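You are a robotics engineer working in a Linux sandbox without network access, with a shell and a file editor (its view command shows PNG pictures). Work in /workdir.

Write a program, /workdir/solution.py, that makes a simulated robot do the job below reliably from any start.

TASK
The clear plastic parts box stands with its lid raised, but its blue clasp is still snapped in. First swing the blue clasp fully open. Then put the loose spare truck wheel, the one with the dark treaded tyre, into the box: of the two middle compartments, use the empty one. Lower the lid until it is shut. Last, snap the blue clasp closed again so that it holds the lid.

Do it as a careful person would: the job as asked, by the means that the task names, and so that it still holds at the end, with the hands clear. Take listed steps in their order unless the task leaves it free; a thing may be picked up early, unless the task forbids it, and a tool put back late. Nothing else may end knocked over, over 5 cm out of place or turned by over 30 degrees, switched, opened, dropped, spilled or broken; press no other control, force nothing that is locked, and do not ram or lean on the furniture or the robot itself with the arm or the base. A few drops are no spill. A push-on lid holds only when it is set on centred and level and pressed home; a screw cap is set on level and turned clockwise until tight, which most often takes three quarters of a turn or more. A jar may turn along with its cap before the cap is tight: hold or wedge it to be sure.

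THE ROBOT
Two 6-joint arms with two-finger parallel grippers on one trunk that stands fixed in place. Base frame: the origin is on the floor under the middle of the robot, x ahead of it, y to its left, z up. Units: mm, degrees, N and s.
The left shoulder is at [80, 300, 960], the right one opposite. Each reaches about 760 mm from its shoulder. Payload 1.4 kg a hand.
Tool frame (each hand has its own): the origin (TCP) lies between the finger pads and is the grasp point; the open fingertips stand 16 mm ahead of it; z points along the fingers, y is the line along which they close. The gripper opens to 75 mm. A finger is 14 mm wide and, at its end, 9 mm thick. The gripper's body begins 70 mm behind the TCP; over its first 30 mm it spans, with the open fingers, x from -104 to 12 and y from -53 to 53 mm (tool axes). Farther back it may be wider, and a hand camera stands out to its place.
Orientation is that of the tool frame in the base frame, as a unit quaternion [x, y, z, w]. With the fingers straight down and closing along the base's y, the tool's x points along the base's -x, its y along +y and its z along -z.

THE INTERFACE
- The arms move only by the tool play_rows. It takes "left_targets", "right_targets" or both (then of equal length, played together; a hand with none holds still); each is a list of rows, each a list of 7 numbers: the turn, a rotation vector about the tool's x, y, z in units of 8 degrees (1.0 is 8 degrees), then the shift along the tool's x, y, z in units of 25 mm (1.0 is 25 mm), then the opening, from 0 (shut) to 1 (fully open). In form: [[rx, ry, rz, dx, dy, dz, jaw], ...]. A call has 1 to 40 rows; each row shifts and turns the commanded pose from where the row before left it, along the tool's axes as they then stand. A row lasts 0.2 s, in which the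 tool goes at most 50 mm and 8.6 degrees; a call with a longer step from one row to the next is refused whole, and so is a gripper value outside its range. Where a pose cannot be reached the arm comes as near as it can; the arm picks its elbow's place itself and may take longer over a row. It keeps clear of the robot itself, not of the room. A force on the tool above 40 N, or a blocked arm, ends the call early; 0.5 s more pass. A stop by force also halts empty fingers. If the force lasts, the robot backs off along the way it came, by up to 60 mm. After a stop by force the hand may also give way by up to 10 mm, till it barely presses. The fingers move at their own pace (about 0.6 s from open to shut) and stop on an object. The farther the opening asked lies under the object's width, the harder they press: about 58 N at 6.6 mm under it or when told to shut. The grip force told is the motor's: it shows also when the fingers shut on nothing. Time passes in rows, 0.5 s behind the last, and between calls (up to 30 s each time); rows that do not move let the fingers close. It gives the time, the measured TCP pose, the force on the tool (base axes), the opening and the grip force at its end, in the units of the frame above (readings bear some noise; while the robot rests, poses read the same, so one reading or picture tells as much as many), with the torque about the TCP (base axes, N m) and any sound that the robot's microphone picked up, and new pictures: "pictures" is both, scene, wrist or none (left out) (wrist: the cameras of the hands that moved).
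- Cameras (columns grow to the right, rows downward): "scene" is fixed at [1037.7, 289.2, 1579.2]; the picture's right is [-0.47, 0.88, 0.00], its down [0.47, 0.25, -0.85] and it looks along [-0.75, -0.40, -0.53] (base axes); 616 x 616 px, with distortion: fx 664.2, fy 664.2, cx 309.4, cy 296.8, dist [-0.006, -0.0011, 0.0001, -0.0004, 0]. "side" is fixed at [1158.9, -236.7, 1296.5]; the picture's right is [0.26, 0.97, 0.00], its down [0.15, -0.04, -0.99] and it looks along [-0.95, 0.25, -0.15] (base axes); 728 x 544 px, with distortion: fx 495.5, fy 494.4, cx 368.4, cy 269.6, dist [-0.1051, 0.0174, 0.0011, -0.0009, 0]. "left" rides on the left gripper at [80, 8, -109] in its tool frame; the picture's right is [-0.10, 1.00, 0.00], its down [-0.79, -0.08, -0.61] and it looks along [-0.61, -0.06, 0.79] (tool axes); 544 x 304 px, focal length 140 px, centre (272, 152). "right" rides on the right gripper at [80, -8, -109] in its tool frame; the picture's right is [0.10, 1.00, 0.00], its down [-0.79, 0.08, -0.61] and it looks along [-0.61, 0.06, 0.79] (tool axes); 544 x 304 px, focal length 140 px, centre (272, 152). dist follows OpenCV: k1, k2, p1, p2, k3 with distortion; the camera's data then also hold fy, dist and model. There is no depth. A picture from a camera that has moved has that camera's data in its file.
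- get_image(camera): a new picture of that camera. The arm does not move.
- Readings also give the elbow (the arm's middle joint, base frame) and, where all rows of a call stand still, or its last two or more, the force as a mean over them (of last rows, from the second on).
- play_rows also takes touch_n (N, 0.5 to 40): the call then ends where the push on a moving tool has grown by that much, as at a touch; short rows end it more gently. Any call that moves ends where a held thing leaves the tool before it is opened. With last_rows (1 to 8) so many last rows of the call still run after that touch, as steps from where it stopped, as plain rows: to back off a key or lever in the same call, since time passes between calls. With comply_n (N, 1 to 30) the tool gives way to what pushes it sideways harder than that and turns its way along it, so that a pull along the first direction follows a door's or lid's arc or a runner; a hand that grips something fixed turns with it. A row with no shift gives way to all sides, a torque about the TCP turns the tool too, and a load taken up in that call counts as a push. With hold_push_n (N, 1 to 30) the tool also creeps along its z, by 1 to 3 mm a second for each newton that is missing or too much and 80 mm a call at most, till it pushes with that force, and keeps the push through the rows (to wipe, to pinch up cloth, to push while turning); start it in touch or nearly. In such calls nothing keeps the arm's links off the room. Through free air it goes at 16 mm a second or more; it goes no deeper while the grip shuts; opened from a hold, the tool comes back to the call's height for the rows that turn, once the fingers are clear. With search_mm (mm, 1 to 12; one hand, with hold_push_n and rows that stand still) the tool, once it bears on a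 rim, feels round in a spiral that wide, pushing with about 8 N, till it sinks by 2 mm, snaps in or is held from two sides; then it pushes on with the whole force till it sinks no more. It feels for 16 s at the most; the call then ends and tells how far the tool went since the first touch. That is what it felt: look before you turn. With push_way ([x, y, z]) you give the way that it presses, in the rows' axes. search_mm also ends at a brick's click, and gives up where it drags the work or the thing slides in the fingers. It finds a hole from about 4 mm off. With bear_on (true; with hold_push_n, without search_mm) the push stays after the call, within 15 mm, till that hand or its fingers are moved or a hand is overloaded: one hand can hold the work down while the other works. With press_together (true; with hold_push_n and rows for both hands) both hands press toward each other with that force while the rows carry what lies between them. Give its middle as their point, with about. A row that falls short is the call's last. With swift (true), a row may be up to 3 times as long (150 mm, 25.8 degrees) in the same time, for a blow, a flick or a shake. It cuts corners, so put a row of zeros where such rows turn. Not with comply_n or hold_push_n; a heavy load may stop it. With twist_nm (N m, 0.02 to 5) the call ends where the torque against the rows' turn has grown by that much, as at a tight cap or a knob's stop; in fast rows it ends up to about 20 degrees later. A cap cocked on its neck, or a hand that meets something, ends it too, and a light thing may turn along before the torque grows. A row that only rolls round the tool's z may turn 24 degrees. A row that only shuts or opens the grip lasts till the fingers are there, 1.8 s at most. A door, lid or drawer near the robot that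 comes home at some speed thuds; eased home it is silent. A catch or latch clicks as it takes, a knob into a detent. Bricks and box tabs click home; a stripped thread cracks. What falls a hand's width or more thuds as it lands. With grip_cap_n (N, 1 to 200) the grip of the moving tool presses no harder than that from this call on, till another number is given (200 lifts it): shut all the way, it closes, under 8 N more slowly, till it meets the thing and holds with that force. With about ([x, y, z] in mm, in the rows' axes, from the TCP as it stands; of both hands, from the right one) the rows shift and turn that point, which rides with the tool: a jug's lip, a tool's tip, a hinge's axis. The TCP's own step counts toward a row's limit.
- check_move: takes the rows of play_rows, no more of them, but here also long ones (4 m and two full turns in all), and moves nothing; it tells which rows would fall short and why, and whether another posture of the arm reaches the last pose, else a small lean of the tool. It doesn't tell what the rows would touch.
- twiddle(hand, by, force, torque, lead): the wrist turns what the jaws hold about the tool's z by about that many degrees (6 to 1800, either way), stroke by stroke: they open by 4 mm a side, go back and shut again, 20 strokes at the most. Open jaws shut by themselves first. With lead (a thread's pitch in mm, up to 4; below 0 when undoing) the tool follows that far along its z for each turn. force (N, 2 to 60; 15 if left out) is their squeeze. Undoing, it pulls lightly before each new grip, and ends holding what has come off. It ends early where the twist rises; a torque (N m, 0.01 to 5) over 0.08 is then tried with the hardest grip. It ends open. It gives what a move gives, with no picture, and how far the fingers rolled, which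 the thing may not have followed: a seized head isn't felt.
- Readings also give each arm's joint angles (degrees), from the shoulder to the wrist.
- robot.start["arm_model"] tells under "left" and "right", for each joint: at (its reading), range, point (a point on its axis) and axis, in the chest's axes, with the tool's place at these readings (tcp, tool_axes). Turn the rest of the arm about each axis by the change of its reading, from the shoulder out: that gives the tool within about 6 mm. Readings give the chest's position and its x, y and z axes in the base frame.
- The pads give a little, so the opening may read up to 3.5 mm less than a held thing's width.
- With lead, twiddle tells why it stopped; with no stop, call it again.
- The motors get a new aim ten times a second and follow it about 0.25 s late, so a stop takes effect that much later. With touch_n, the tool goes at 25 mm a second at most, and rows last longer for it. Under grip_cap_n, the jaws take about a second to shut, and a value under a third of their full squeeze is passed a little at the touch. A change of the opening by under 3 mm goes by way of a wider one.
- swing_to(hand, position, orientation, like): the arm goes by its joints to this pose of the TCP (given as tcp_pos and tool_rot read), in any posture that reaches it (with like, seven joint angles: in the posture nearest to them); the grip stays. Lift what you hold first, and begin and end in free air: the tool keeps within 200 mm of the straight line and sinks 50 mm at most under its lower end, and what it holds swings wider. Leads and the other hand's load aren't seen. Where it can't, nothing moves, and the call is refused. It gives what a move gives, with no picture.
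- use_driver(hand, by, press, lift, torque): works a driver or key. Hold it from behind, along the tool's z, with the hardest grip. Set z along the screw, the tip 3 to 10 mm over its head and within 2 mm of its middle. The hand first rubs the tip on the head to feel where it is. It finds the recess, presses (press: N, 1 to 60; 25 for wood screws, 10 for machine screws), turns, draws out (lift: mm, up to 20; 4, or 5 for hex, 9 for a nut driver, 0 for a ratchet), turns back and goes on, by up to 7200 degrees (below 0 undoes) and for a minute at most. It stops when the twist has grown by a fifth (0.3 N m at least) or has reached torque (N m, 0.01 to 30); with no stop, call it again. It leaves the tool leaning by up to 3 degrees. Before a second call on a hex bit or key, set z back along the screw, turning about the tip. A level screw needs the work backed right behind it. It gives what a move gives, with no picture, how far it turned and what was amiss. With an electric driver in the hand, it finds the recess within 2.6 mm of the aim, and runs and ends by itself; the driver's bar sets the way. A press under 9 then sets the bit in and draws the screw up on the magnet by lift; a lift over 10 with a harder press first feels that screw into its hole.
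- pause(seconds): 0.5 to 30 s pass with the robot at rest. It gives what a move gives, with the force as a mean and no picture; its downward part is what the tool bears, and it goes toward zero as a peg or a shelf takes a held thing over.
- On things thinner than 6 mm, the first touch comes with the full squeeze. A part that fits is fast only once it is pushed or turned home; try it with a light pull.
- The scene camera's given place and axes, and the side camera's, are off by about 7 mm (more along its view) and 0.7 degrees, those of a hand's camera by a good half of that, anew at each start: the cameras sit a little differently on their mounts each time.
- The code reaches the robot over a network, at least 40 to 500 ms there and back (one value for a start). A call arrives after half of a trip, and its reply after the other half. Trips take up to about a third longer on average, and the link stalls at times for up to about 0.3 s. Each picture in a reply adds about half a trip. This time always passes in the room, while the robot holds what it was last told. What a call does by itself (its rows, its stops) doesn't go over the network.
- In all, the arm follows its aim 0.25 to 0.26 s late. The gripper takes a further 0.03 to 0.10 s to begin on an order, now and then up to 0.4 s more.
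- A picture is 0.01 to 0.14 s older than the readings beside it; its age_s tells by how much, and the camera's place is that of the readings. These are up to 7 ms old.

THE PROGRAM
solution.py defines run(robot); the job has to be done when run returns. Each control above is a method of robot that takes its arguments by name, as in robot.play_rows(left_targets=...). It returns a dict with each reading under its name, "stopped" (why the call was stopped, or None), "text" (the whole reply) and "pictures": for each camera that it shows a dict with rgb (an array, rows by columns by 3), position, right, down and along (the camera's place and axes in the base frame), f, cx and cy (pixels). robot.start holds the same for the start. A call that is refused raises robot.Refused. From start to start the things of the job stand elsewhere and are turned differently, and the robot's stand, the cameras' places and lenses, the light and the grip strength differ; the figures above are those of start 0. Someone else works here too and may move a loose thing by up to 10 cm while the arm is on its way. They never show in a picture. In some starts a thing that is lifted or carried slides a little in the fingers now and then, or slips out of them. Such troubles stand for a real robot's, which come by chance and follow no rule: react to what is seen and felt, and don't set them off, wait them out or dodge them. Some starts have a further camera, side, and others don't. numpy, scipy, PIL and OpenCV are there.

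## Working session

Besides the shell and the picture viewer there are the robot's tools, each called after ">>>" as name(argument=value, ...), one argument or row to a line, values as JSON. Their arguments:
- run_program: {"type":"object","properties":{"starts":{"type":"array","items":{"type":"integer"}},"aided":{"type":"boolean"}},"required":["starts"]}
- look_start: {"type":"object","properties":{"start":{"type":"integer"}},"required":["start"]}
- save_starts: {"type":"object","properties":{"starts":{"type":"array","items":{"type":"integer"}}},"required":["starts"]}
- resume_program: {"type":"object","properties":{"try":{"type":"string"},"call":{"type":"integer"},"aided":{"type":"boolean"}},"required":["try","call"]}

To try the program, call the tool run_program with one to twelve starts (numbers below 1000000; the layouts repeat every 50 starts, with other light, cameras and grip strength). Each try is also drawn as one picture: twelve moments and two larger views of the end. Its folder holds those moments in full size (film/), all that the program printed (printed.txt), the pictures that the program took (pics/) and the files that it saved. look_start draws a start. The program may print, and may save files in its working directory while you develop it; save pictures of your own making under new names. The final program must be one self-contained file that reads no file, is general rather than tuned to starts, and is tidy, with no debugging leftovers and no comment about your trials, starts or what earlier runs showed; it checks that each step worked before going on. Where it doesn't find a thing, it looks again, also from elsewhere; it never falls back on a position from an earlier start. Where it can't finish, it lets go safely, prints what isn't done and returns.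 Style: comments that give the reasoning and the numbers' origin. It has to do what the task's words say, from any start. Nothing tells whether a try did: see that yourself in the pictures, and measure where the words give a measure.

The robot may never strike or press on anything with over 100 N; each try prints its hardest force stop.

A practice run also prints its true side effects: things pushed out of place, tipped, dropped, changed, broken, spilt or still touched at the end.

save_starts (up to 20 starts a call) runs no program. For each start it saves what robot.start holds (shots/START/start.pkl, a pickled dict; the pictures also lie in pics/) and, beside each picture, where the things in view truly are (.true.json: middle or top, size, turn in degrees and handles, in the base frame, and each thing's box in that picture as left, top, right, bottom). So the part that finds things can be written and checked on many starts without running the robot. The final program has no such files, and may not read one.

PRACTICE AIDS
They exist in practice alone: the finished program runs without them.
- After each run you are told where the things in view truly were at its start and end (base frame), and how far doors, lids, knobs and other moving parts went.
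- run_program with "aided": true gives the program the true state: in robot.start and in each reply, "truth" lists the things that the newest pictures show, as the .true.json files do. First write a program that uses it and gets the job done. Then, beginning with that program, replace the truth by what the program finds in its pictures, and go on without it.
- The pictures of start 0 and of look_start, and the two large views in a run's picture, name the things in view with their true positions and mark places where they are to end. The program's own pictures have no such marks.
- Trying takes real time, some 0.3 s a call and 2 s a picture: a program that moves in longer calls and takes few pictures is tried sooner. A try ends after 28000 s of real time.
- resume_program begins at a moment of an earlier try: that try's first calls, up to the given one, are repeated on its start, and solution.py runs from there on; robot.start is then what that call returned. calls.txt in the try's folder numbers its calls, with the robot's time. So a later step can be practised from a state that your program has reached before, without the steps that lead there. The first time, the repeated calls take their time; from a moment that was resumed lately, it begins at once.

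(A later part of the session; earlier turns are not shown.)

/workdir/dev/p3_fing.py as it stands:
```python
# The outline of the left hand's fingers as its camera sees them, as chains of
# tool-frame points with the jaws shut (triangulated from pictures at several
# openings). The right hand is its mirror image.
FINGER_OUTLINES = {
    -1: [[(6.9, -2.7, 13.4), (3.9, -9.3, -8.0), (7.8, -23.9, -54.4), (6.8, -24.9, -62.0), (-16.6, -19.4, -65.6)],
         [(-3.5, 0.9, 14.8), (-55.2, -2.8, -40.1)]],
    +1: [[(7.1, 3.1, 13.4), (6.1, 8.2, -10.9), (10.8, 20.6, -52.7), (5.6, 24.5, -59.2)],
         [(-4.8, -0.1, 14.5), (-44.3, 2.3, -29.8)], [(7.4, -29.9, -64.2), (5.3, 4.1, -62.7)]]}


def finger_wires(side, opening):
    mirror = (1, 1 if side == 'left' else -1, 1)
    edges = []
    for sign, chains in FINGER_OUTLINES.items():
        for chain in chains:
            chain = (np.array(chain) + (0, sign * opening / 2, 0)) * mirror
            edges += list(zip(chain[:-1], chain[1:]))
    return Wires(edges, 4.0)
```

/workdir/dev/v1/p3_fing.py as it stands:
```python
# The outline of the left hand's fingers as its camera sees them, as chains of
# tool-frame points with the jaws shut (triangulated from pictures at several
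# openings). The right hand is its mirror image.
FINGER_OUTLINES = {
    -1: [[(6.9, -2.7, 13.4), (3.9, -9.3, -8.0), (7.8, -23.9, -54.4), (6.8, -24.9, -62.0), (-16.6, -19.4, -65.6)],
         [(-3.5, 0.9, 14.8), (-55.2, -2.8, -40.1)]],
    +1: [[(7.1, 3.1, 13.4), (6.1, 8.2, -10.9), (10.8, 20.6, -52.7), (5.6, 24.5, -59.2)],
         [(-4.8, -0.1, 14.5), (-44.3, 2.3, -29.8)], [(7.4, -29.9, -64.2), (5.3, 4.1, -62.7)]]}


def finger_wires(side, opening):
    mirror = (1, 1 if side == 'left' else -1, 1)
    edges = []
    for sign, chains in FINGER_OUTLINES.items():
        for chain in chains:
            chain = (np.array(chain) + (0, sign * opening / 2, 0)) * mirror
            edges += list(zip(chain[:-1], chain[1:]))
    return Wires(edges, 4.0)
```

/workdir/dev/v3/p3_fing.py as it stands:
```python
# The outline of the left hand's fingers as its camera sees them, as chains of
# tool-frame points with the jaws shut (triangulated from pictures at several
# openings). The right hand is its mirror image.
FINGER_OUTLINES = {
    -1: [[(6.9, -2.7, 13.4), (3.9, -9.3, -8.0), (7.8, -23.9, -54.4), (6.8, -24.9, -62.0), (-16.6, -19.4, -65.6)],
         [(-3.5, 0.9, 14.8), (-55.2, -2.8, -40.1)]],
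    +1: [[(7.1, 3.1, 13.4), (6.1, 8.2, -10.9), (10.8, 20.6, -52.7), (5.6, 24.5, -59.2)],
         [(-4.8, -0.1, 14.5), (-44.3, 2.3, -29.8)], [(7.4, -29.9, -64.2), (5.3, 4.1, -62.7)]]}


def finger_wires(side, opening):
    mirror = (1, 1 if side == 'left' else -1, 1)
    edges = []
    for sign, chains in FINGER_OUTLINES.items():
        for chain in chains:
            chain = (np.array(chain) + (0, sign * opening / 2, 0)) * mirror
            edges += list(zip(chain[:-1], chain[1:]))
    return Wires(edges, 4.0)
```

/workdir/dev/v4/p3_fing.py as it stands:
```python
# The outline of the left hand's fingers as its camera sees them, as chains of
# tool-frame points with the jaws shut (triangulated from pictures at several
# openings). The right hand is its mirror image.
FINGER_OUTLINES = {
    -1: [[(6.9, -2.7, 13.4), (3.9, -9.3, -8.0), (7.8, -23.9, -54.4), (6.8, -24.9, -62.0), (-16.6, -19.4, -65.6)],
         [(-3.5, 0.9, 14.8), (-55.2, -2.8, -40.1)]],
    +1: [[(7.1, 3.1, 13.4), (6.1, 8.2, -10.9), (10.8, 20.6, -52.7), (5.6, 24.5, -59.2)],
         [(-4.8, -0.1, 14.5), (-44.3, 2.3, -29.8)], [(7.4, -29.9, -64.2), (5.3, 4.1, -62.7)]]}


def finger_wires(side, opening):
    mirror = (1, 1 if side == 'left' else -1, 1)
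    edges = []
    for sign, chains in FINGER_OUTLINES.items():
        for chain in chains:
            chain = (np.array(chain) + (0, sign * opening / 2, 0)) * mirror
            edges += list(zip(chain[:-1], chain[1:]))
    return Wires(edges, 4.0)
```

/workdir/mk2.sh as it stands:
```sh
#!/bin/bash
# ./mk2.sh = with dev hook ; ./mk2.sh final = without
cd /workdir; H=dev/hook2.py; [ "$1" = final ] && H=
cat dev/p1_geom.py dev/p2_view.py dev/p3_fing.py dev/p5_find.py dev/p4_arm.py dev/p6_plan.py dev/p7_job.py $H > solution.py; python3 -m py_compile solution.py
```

```bash
cd /workdir; for s in 600023 600022 600032; do echo == $s; grep -E "RAISED|search_wheel|find_wheel|plan_carry|fit_wheel|carry" runs/033_start$s/dbg.txt | cut -c1-120; done; grep -B1 -A0 "fit_wheel d" runs/033_start600022/dbg.txt | grep obs | cut -c1-170
```

```text
== 600023
60 search_wheel (. . .) -> ([255.3 -87.5  13.5] 0.72) 
60 find_wheel () -> [255.3 -87.5  13.5] 
60 plan_carry ([255.3 -87.5  13.5]) -> (R 35 -71 -130 [-5.  39.4 24. ]) 
67 plan_carry ([255.3 -87.5  13.5]) -> (R 35 -71.7 -131 [-5.  39.4 24. ]) 
69 search_wheel (. . .) -> ([247.3 -90.5  13.5] 0.958) 
69 fit_wheel d [-0.7 -0.   1.1 -0.5 -0.3] 1.00
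71 search_wheel (. . .) -> ([246.7 -90.5  13.5] 0.99) 
71 fit_wheel d [-0.3 -0.7  0.3  0.5  0.2] 1.00
84 fit_wheel d [-2.5 -1.7  1.1 -1.   4.6] 0.60
92 fit_wheel d [ 2.  -0.5 -1.4  0.5  2.4] 0.56
97 fit_wheel d [ 1.4 -0.5 -0.9  0.2  2.5] 0.77
105 carry (R [246.4 -91.2  13.8] -71.7 35 -131 [-5.  39.4 24. ]) -> None 
110 search_wheel (. . .) -> ([-5.  38.4 17. ] 0.839) 
110 fit_wheel d [-0.3  0.8  0.1  0.1  1.5] 0.65
== 600022
47 search_wheel (. . .) -> ([ 231.9 -103.3   13.5] 0.983) 
47 find_wheel () -> [ 231.9 -103.3   13.5] 
47 plan_carry ([ 231.9 -103.3   13.5]) -> (L 45 -134 -160 [-7.5 41.9 39. ]) 
49 search_wheel (. . .) -> ([ 231.9 -102.3   13.5] 0.995) 
49 fit_wheel d [0.4 0.2 0.8 0.7 0.2] 1.00
51 search_wheel (. . .) -> ([ 233.3 -102.1   13.5] 0.972) 
51 fit_wheel d [-0.6  0.3  0.3  0.8  0.2] 0.98
59 fit_wheel d [ 4.3  0.2 -3.5 -4.5  7.3] 0.62
68 carry (L [ 232.6 -101.8   13.8] -134 45 -160 [-7.5 41.9 39. ]) -> None 
69 search_wheel (. . .) -> ([-8.5 45.9 17. ] 0.915) 
69 fit_wheel d [ 0.5 -0.3  1.   1.1  0.2] 0.92
== 600032
76 search_wheel (. . .) -> ([301.4   2.3  13.5] 0.403) 
78 search_wheel (. . .) -> ([ 255.6 -224.    13.5] 0.972) 
78 find_wheel () -> [ 255.6 -224.    13.5] 
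78 plan_carry ([ 255.6 -224.    13.5]) -> (L 45 -126 -147 [-7.5 41.9 36. ]) 
80 search_wheel (. . .) -> ([ 254.6 -225.    13.5] 0.938) 
80 fit_wheel d [ 2.5  3.7  3.1  0.4 -0.5] 0.98
82 search_wheel (. . .) -> ([ 255.1 -224.3   13.5] 0.928) 
82 fit_wheel d [ 1.2  2.9  2.   0.5 -0.4] 1.00
95 fit_wheel d [ 3.6 -0.4 -4.7 -0.5  8.8] 0.69
105 fit_wheel d [ 4.1 -0.7 -3.   0.2  1.2] 0.65
113 fit_wheel d [ 1.2  0.1 -2.8  0.6  5. ] 0.77
125 carry (L [ 256.3 -221.4   15.5] -126 45 -147 [-7.5 41.9 36. ]) -> None 
130 search_wheel (. . .) -> ([-6.5 39.9 17. ] 0.854) 
130 fit_wheel d [ 0.6  0.9  0.4  0.2 -0.6] 0.81
59 obs l 1 773:0.73/773:0.73/773:0.73 n1.5 d [ 0.   4.1 -5.4] at [-2. 49. 85.] | c 70.0 l 83.7 box [573.0, -53.0] -148.0 w [-9.1 45.8 78. ]
```

```bash
cd /workdir; mkdir -p dev/v5; cp dev/p[1-7]_*.py dev/v5/; ./mk2.sh final; wc -l solution.py; awk 'length>120' solution.py; python3 -m pyflakes solution.py 2>&1 | head; grep -nEi "open\(|pickle|truth|debug|start [0-9]|trial|earlier|runs? " solution.py
```

```text
1581 solution.py
python3.13: No module named pyflakes
```

>>> run_program(
  starts=[703,708,714,722,727,732,736,740,741,746],
)

```text
start 703: the program ran to its end; ended at 307 s after 151 calls; force stops 0; side effects: none; picture: runs/034_start703/film.png
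truly, at the start (base frame, mm): parts box clasp middle [457.0, 23.0, 891.0], turned to 0.0 degrees (shut 0.0, open 70.0); spare truck wheel middle [671.0, 255.0, 874.0], turned -103.0 degrees; middle right compartment top [542.0, -104.0, 863.0], turned -148.0 degrees; parts box lid middle [650.0, -192.0, 1042.0], turned to 85.0 degrees (shut 0.0, open 105.0); washer middle [489.0, -58.0, 865.0], turned -147.0 degrees; clear parts box middle [580.0, -80.0, 878.0], turned -148.0 degrees; washer middle [491.0, -23.0, 865.0], turned -147.0 degrees; blue spare wheel hub middle [666.0, -162.0, 873.0], turned -127.0 degrees; washer middle [494.0, 11.0, 865.0], turned -147.0 degrees; ball bearing middle [612.0, -72.0, 867.0], turned -147.0 degrees; nut middle [579.0, 49.0, 868.0], turned -147.0 degrees; nut middle [568.0, 24.0, 868.0], turned -122.0 degrees; grey spare wheel hub middle [671.0, -112.0, 873.0], turned -147.0 degrees; nut middle [558.0, -2.0, 868.0], turned -97.0 degrees; ball bearing middle [626.0, -39.0, 867.0], turned -147.0 degrees; sponge middle [795.0, -250.0, 876.0]
truly, at the end (base frame, mm): parts box clasp middle [458.0, 27.0, 891.0], turned to 0.0 degrees (shut 0.0, open 70.0); spare truck wheel middle [549.0, -107.0, 878.0], turned -124.0 degrees; middle right compartment top [541.0, -101.0, 863.0], turned -149.0 degrees; parts box lid middle [578.0, -76.0, 898.0], turned to -0.0 degrees (shut 0.0, open 105.0)
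truly, parts that move: parts box clasp turns from 0 (shut) to 70 (open) degrees: 0 at the start, 0 to 70 on the way, 0 at the end; parts box lid turns from 0 (shut) to 105 (open) degrees: 85 at the start, -0 to 85 on the way, -0 at the end
Done.

start 708: the program ran to its end; ended at 310 s after 146 calls; force stops 0; side effects: none; picture: runs/034_start708/film.png
truly, at the start (base frame, mm): parts box clasp middle [453.0, 53.0, 891.0], turned to 0.0 degrees (shut 0.0, open 70.0); spare truck wheel middle [519.0, 243.0, 874.0], turned -64.0 degrees; middle right compartment top [538.0, -74.0, 863.0], turned -148.0 degrees; parts box lid middle [646.0, -162.0, 1042.0], turned to 85.0 degrees (shut 0.0, open 105.0); washer middle [490.0, 41.0, 865.0], turned -147.0 degrees; nut middle [575.0, 79.0, 868.0], turned -147.0 degrees; washer middle [485.0, -28.0, 865.0], turned -147.0 degrees; nut middle [564.0, 54.0, 868.0], turned -122.0 degrees; clear parts box middle [576.0, -50.0, 878.0], turned -148.0 degrees; washer middle [487.0, 7.0, 865.0], turned -147.0 degrees; blue spare wheel hub middle [662.0, -132.0, 873.0], turned -127.0 degrees; nut middle [554.0, 28.0, 868.0], turned -97.0 degrees; ball bearing middle [608.0, -42.0, 867.0], turned -147.0 degrees; grey spare wheel hub middle [667.0, -82.0, 873.0], turned -147.0 degrees; sponge middle [745.0, -350.0, 876.0]; ball bearing middle [622.0, -9.0, 867.0], turned -147.0 degrees
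truly, at the end (base frame, mm): parts box clasp middle [453.0, 53.0, 891.0], turned to 0.0 degrees (shut 0.0, open 70.0); spare truck wheel middle [542.0, -77.0, 878.0], turned -91.0 degrees; middle right compartment top [538.0, -74.0, 863.0], turned -148.0 degrees; parts box lid middle [575.0, -48.0, 898.0], turned to -0.0 degrees (shut 0.0, open 105.0)
truly, parts that move: parts box clasp turns from 0 (shut) to 70 (open) degrees: 0 at the start, 0 to 70 on the way, 0 at the end; parts box lid turns from 0 (shut) to 105 (open) degrees: 85 at the start, -0 to 85 on the way, -0 at the end
Done.

start 714: the program ran to its end; ended at 320 s after 164 calls; force stops 0; side effects: none; picture: runs/034_start714/film.png
truly, at the start (base frame, mm): parts box clasp middle [407.0, 148.0, 891.0], turned to 0.0 degrees (shut 0.0, open 70.0); spare truck wheel middle [493.0, 411.0, 874.0], turned -126.0 degrees; middle right compartment top [492.0, 21.0, 863.0], turned -148.0 degrees; parts box lid middle [600.0, -67.0, 1042.0], turned to 85.0 degrees (shut 0.0, open 105.0); washer middle [444.0, 136.0, 865.0], turned -147.0 degrees; nut middle [529.0, 174.0, 868.0], turned -147.0 degrees; nut middle [518.0, 149.0, 868.0], turned -122.0 degrees; washer middle [441.0, 102.0, 865.0], turned -147.0 degrees; nut middle [508.0, 123.0, 868.0], turned -97.0 degrees; washer middle [439.0, 67.0, 865.0], turned -147.0 degrees; ball bearing middle [576.0, 86.0, 867.0], turned -147.0 degrees; clear parts box middle [530.0, 45.0, 878.0], turned -148.0 degrees; ball bearing middle [562.0, 53.0, 867.0], turned -147.0 degrees; blue spare wheel hub middle [616.0, -37.0, 873.0], turned -127.0 degrees; white USB test lamp middle [747.0, 276.0, 864.0], turned 105.0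 degrees; sponge middle [745.0, -350.0, 876.0]
truly, at the end (base frame, mm): parts box clasp middle [417.0, 153.0, 891.0], turned to 0.0 degrees (shut 0.0, open 70.0); spare truck wheel middle [508.0, 20.0, 878.0], turned -146.0 degrees; middle right compartment top [498.0, 24.0, 863.0], turned -150.0 degrees; parts box lid middle [536.0, 48.0, 898.0], turned to -0.0 degrees (shut 0.0, open 105.0); washer middle [452.0, 140.0, 865.0], turned -148.0 degrees; nut middle [538.0, 175.0, 868.0], turned -148.0 degrees; washer middle [449.0, 106.0, 865.0], turned -148.0 degrees; nut middle [527.0, 150.0, 868.0], turned -123.0 degrees; nut middle [517.0, 125.0, 868.0], turned -98.0 degrees; washer middle [446.0, 71.0, 865.0], turned -148.0 degrees
truly, parts that move: parts box clasp turns from 0 (shut) to 70 (open) degrees: 0 at the start, 0 to 70 on the way, 0 at the end; parts box lid turns from 0 (shut) to 105 (open) degrees: 85 at the start, -0 to 85 on the way, -0 at the end
Done.

start 722: the program ran to its end; ended at 303 s after 155 calls; force stops 0; side effects: none; picture: runs/034_start722/film.png
truly, at the start (base frame, mm): parts box clasp middle [457.0, 47.0, 891.0], turned to 0.0 degrees (shut 0.0, open 70.0); spare truck wheel middle [538.0, 197.0, 874.0], turned -79.0 degrees; middle right compartment top [542.0, -80.0, 863.0], turned -148.0 degrees; parts box lid middle [650.0, -168.0, 1042.0], turned to 85.0 degrees (shut 0.0, open 105.0); washer middle [489.0, -34.0, 865.0], turned -147.0 degrees; washer middle [494.0, 35.0, 865.0], turned -147.0 degrees; nut middle [579.0, 73.0, 868.0], turned -147.0 degrees; clear parts box middle [580.0, -56.0, 878.0], turned -148.0 degrees; nut middle [568.0, 48.0, 868.0], turned -122.0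 degrees; blue spare wheel hub middle [666.0, -138.0, 873.0], turned -127.0 degrees; washer middle [491.0, 1.0, 865.0], turned -147.0 degrees; nut middle [558.0, 22.0, 868.0], turned -97.0 degrees; ball bearing middle [612.0, -48.0, 867.0], turned -147.0 degrees; grey spare wheel hub middle [671.0, -88.0, 873.0], turned -147.0 degrees; ball bearing middle [626.0, -15.0, 867.0], turned -147.0 degrees; sponge middle [795.0, -300.0, 876.0]
truly, at the end (base frame, mm): parts box clasp middle [456.0, 48.0, 891.0], turned to 0.0 degrees (shut 0.0, open 70.0); spare truck wheel middle [545.0, -78.0, 878.0], turned -91.0 degrees; middle right compartment top [541.0, -78.0, 863.0], turned -148.0 degrees; parts box lid middle [578.0, -53.0, 898.0], turned to -0.0 degrees (shut 0.0, open 105.0)
truly, parts that move: parts box clasp turns from 0 (shut) to 70 (open) degrees: 0 at the start, 0 to 70 on the way, 0 at the end; parts box lid turns from 0 (shut) to 105 (open) degrees: 85 at the start, -0 to 85 on the way, -0 at the end
Done.

start 727: the program ran to its end; ended at 359 s after 173 calls; force stops 0; side effects: none; picture: runs/034_start727/film.png
truly, at the start (base frame, mm): parts box clasp middle [407.0, -32.0, 891.0], turned to 0.0 degrees (shut 0.0, open 70.0); spare truck wheel middle [651.0, 172.0, 874.0], turned -147.0 degrees; middle right compartment top [492.0, -159.0, 863.0], turned -148.0 degrees; parts box lid middle [600.0, -247.0, 1042.0], turned to 85.0 degrees (shut 0.0, open 105.0); washer middle [439.0, -113.0, 865.0], turned -147.0 degrees; washer middle [441.0, -78.0, 865.0], turned -147.0 degrees; clear parts box middle [530.0, -135.0, 878.0], turned -148.0 degrees; washer middle [444.0, -44.0, 865.0], turned -147.0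 degrees; ball bearing middle [562.0, -127.0, 867.0], turned -147.0 degrees; nut middle [508.0, -57.0, 868.0], turned -97.0 degrees; failed grey print with shifted layers middle [706.0, 381.0, 867.0], turned 164.0 degrees; blue spare wheel hub middle [616.0, -217.0, 873.0], turned -127.0 degrees; nut middle [529.0, -6.0, 868.0], turned -147.0 degrees; ball bearing middle [576.0, -94.0, 867.0], turned -147.0 degrees; grey spare wheel hub middle [621.0, -167.0, 873.0], turned -147.0 degrees; nut middle [518.0, -31.0, 868.0], turned -122.0 degrees
truly, at the end (base frame, mm): parts box clasp middle [412.0, -38.0, 891.0], turned to 0.0 degrees (shut 0.0, open 70.0); spare truck wheel middle [504.0, -165.0, 878.0], turned 166.0 degrees; middle right compartment top [497.0, -165.0, 863.0], turned -148.0 degrees; parts box lid middle [534.0, -140.0, 898.0], turned to -0.0 degrees (shut 0.0, open 105.0); washer middle [444.0, -120.0, 865.0], turned -146.0 degrees; washer middle [446.0, -85.0, 865.0], turned -146.0 degrees; clear parts box middle [535.0, -141.0, 878.0], turned -148.0 degrees; blue spare wheel hub middle [622.0, -223.0, 873.0], turned -126.0 degrees
truly, parts that move: parts box clasp turns from 0 (shut) to 70 (open) degrees: 0 at the start, 0 to 70 on the way, 0 at the end; parts box lid turns from 0 (shut) to 105 (open) degrees: 85 at the start, -0 to 85 on the way, -0 at the end
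Done.

start 732: the program ran to its end; ended at 282 s after 149 calls; force stops 0; side effects: none; picture: runs/034_start732/film.png
truly, at the start (base frame, mm): parts box clasp middle [457.0, 31.0, 891.0], turned to 0.0 degrees (shut 0.0, open 70.0); spare truck wheel middle [629.0, 262.0, 874.0], turned -170.0 degrees; middle right compartment top [542.0, -96.0, 863.0], turned -148.0 degrees; parts box lid middle [650.0, -184.0, 1042.0], turned to 85.0 degrees (shut 0.0, open 105.0); washer middle [489.0, -50.0, 865.0], turned -147.0 degrees; clear parts box middle [580.0, -72.0, 878.0], turned -148.0 degrees; washer middle [494.0, 19.0, 865.0], turned -147.0 degrees; washer middle [491.0, -15.0, 865.0], turned -147.0 degrees; nut middle [579.0, 57.0, 868.0], turned -147.0 degrees; blue spare wheel hub middle [666.0, -154.0, 873.0], turned -127.0 degrees; nut middle [568.0, 32.0, 868.0], turned -122.0 degrees; ball bearing middle [612.0, -64.0, 867.0], turned -147.0 degrees; nut middle [558.0, 6.0, 868.0], turned -97.0 degrees; grey spare wheel hub middle [671.0, -104.0, 873.0], turned -147.0 degrees; ball bearing middle [626.0, -31.0, 867.0], turned -147.0 degrees; sponge middle [795.0, -300.0, 876.0]
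truly, at the end (base frame, mm): parts box clasp middle [453.0, 29.0, 891.0], turned to 0.0 degrees (shut 0.0, open 70.0); spare truck wheel middle [545.0, -97.0, 878.0], turned 154.0 degrees; middle right compartment top [541.0, -96.0, 863.0], turned -147.0 degrees; parts box lid middle [578.0, -69.0, 898.0], turned to -0.0 degrees (shut 0.0, open 105.0)
truly, parts that move: parts box clasp turns from 0 (shut) to 70 (open) degrees: 0 at the start, 0 to 70 on the way, 0 at the end; parts box lid turns from 0 (shut) to 105 (open) degrees: 85 at the start, -0 to 85 on the way, -0 at the end
Done.

start 736: the program ran to its end; ended at 368 s after 172 calls; force stops 0; side effects: none; picture: runs/034_start736/film.png
truly, at the start (base frame, mm): parts box clasp middle [457.0, -66.0, 891.0], turned to 0.0 degrees (shut 0.0, open 70.0); spare truck wheel middle [524.0, 177.0, 874.0], turned -153.0 degrees; middle right compartment top [542.0, -193.0, 863.0], turned -148.0 degrees; parts box lid middle [650.0, -281.0, 1042.0], turned to 85.0 degrees (shut 0.0, open 105.0); washer middle [489.0, -147.0, 865.0], turned -147.0 degrees; washer middle [491.0, -112.0, 865.0], turned -147.0 degrees; clear parts box middle [580.0, -169.0, 878.0], turned -148.0 degrees; washer middle [494.0, -78.0, 865.0], turned -147.0 degrees; ball bearing middle [612.0, -161.0, 867.0], turned -147.0 degrees; nut middle [558.0, -91.0, 868.0], turned -97.0 degrees; blue spare wheel hub middle [666.0, -251.0, 873.0], turned -127.0 degrees; ball bearing middle [626.0, -128.0, 867.0], turned -147.0 degrees; nut middle [568.0, -65.0, 868.0], turned -122.0 degrees; grey spare wheel hub middle [671.0, -201.0, 873.0], turned -147.0 degrees; nut middle [579.0, -40.0, 868.0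], turned -147.0 degrees; sponge middle [795.0, -300.0, 876.0]
truly, at the end (base frame, mm): parts box clasp middle [458.0, -69.0, 891.0], turned to 0.0 degrees (shut 0.0, open 70.0); spare truck wheel middle [546.0, -199.0, 878.0], turned 171.0 degrees; middle right compartment top [544.0, -195.0, 863.0], turned -148.0 degrees; parts box lid middle [580.0, -170.0, 898.0], turned to -0.0 degrees (shut 0.0, open 105.0); washer middle [491.0, -149.0, 865.0], turned -146.0 degrees; washer middle [493.0, -115.0, 865.0], turned -146.0 degrees; clear parts box middle [582.0, -171.0, 878.0], turned -148.0 degrees; washer middle [495.0, -80.0, 865.0], turned -146.0 degrees
truly, parts that move: parts box clasp turns from 0 (shut) to 70 (open) degrees: 0 at the start, 0 to 70 on the way, 0 at the end; parts box lid turns from 0 (shut) to 105 (open) degrees: 85 at the start, -0 to 85 on the way, -0 at the end
Done.

start 740: the program ran to its end; ended at 356 s after 181 calls; force stops 0; side effects: none; picture: runs/034_start740/film.png
truly, at the start (base frame, mm): parts box clasp middle [457.0, -80.0, 891.0], turned to 0.0 degrees (shut 0.0, open 70.0); spare truck wheel middle [515.0, 189.0, 874.0], turned 27.0 degrees; middle right compartment top [542.0, -207.0, 863.0], turned -148.0 degrees; parts box lid middle [650.0, -295.0, 1042.0], turned to 85.0 degrees (shut 0.0, open 105.0); washer middle [489.0, -161.0, 865.0], turned -147.0 degrees; washer middle [491.0, -126.0, 865.0], turned -147.0 degrees; clear parts box middle [580.0, -183.0, 878.0], turned -148.0 degrees; washer middle [494.0, -92.0, 865.0], turned -147.0 degrees; ball bearing middle [612.0, -175.0, 867.0], turned -147.0 degrees; nut middle [558.0, -105.0, 868.0], turned -97.0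 degrees; blue spare wheel hub middle [666.0, -265.0, 873.0], turned -127.0 degrees; ball bearing middle [626.0, -142.0, 867.0], turned -147.0 degrees; nut middle [568.0, -79.0, 868.0], turned -122.0 degrees; grey spare wheel hub middle [671.0, -215.0, 873.0], turned -147.0 degrees; nut middle [579.0, -54.0, 868.0], turned -147.0 degrees; sponge middle [795.0, -300.0, 876.0]
truly, at the end (base frame, mm): parts box clasp middle [462.0, -79.0, 891.0], turned to 0.0 degrees (shut 0.0, open 70.0); spare truck wheel middle [551.0, -211.0, 878.0], turned -12.0 degrees; middle right compartment top [545.0, -207.0, 863.0], turned -149.0 degrees; parts box lid middle [582.0, -182.0, 898.0], turned to -0.0 degrees (shut 0.0, open 105.0); washer middle [493.0, -160.0, 865.0], turned -147.0 degrees; washer middle [496.0, -126.0, 865.0], turned -147.0 degrees; clear parts box middle [584.0, -184.0, 878.0], turned -149.0 degrees; washer middle [498.0, -91.0, 865.0], turned -147.0 degrees
truly, parts that move: parts box clasp turns from 0 (shut) to 70 (open) degrees: 0 at the start, 0 to 70 on the way, 0 at the end; parts box lid turns from 0 (shut) to 105 (open) degrees: 85 at the start, -0 to 85 on the way, -0 at the end
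Done.

start 741: the program ran to its end; ended at 291 s after 145 calls; force stops 0; side effects: none; picture: runs/034_start741/film.png
truly, at the start (base frame, mm): parts box clasp middle [407.0, 90.0, 891.0], turned to 0.0 degrees (shut 0.0, open 70.0); spare truck wheel middle [647.0, 213.0, 874.0], turned -125.0 degrees; middle right compartment top [492.0, -37.0, 863.0], turned -148.0 degrees; parts box lid middle [600.0, -125.0, 1042.0], turned to 85.0 degrees (shut 0.0, open 105.0); nut middle [529.0, 116.0, 868.0], turned -147.0 degrees; washer middle [444.0, 78.0, 865.0], turned -147.0 degrees; nut middle [518.0, 91.0, 868.0], turned -122.0 degrees; nut middle [508.0, 65.0, 868.0], turned -97.0 degrees; washer middle [441.0, 44.0, 865.0], turned -147.0 degrees; washer middle [439.0, 9.0, 865.0], turned -147.0 degrees; blue spare wheel hub middle [616.0, -95.0, 873.0], turned -127.0 degrees; clear parts box middle [530.0, -13.0, 878.0], turned -148.0 degrees; ball bearing middle [576.0, 28.0, 867.0], turned -147.0 degrees; ball bearing middle [562.0, -5.0, 867.0], turned -147.0 degrees; grey spare wheel hub middle [621.0, -45.0, 873.0], turned -147.0 degrees; white USB test lamp middle [747.0, 218.0, 864.0], turned 105.0 degrees
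truly, at the end (base frame, mm): parts box clasp middle [412.0, 90.0, 891.0], turned to 0.0 degrees (shut 0.0, open 70.0); spare truck wheel middle [496.0, -42.0, 878.0], turned -124.0 degrees; middle right compartment top [496.0, -38.0, 863.0], turned -149.0 degrees; parts box lid middle [533.0, -13.0, 898.0], turned to -0.0 degrees (shut 0.0, open 105.0); washer middle [448.0, 77.0, 865.0], turned -147.0 degrees; nut middle [532.0, 114.0, 868.0], turned -147.0 degrees; nut middle [522.0, 89.0, 868.0], turned -122.0 degrees; washer middle [445.0, 43.0, 865.0], turned -147.0 degrees
truly, parts that move: parts box clasp turns from 0 (shut) to 70 (open) degrees: 0 at the start, 0 to 70 on the way, 0 at the end; parts box lid turns from 0 (shut) to 105 (open) degrees: 85 at the start, -0 to 85 on the way, -0 at the end
Done.

start 746: the program ran to its end; ended at 298 s after 150 calls; force stops 0; side effects: none; picture: runs/034_start746/film.png
truly, at the start (base frame, mm): parts box clasp middle [407.0, -134.0, 891.0], turned to 0.0 degrees (shut 0.0, open 70.0); spare truck wheel middle [529.0, 46.0, 874.0], turned -60.0 degrees; middle right compartment top [492.0, -261.0, 863.0], turned -148.0 degrees; parts box lid middle [600.0, -349.0, 1042.0], turned to 85.0 degrees (shut 0.0, open 105.0); washer middle [439.0, -215.0, 865.0], turned -147.0 degrees; washer middle [441.0, -180.0, 865.0], turned -147.0 degrees; washer middle [444.0, -146.0, 865.0], turned -147.0 degrees; clear parts box middle [530.0, -237.0, 878.0], turned -148.0 degrees; nut middle [508.0, -159.0, 868.0], turned -97.0 degrees; ball bearing middle [562.0, -229.0, 867.0], turned -147.0 degrees; nut middle [518.0, -133.0, 868.0], turned -122.0 degrees; ball bearing middle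 [576.0, -196.0, 867.0], turned -147.0 degrees; nut middle [529.0, -108.0, 868.0], turned -147.0 degrees; blue spare wheel hub middle [616.0, -319.0, 873.0], turned -127.0 degrees; grey spare wheel hub middle [621.0, -269.0, 873.0], turned -147.0 degrees; failed grey print with shifted layers middle [706.0, 531.0, 867.0], turned 164.0 degrees
truly, at the end (base frame, mm): parts box clasp middle [407.0, -135.0, 891.0], turned to 0.0 degrees (shut 0.0, open 70.0); spare truck wheel middle [501.0, -266.0, 878.0], turned -106.0 degrees; middle right compartment top [492.0, -262.0, 863.0], turned -148.0 degrees; parts box lid middle [529.0, -236.0, 898.0], turned to -0.0 degrees (shut 0.0, open 105.0); washer middle [439.0, -216.0, 865.0], turned -146.0 degrees; washer middle [441.0, -181.0, 865.0], turned -146.0 degrees; clear parts box middle [530.0, -238.0, 878.0], turned -148.0 degrees; washer middle [443.0, -147.0, 865.0], turned -146.0 degrees; ball bearing middle [562.0, -230.0, 867.0], turned -146.0 degrees; blue spare wheel hub middle [617.0, -319.0, 873.0], turned -126.0 degrees; nut middle [508.0, -159.0, 868.0], turned -96.0 degrees; grey spare wheel hub middle [621.0, -269.0, 873.0], turned -146.0 degrees; ball bearing middle [576.0, -197.0, 867.0], turned -146.0 degrees; nut middle [518.0, -134.0, 868.0], turned -121.0 degrees; nut middle [528.0, -109.0, 868.0], turned -146.0 degrees
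truly, parts that move: parts box clasp turns from 0 (shut) to 70 (open) degrees: 0 at the start, 0 to 70 on the way, 0 at the end; parts box lid turns from 0 (shut) to 105 (open) degrees: 85 at the start, -0 to 85 on the way, -0 at the end
Done.
```

```bash
cd /workdir; cp solution.py dev/final_b.py
```

```text
(no output)
```

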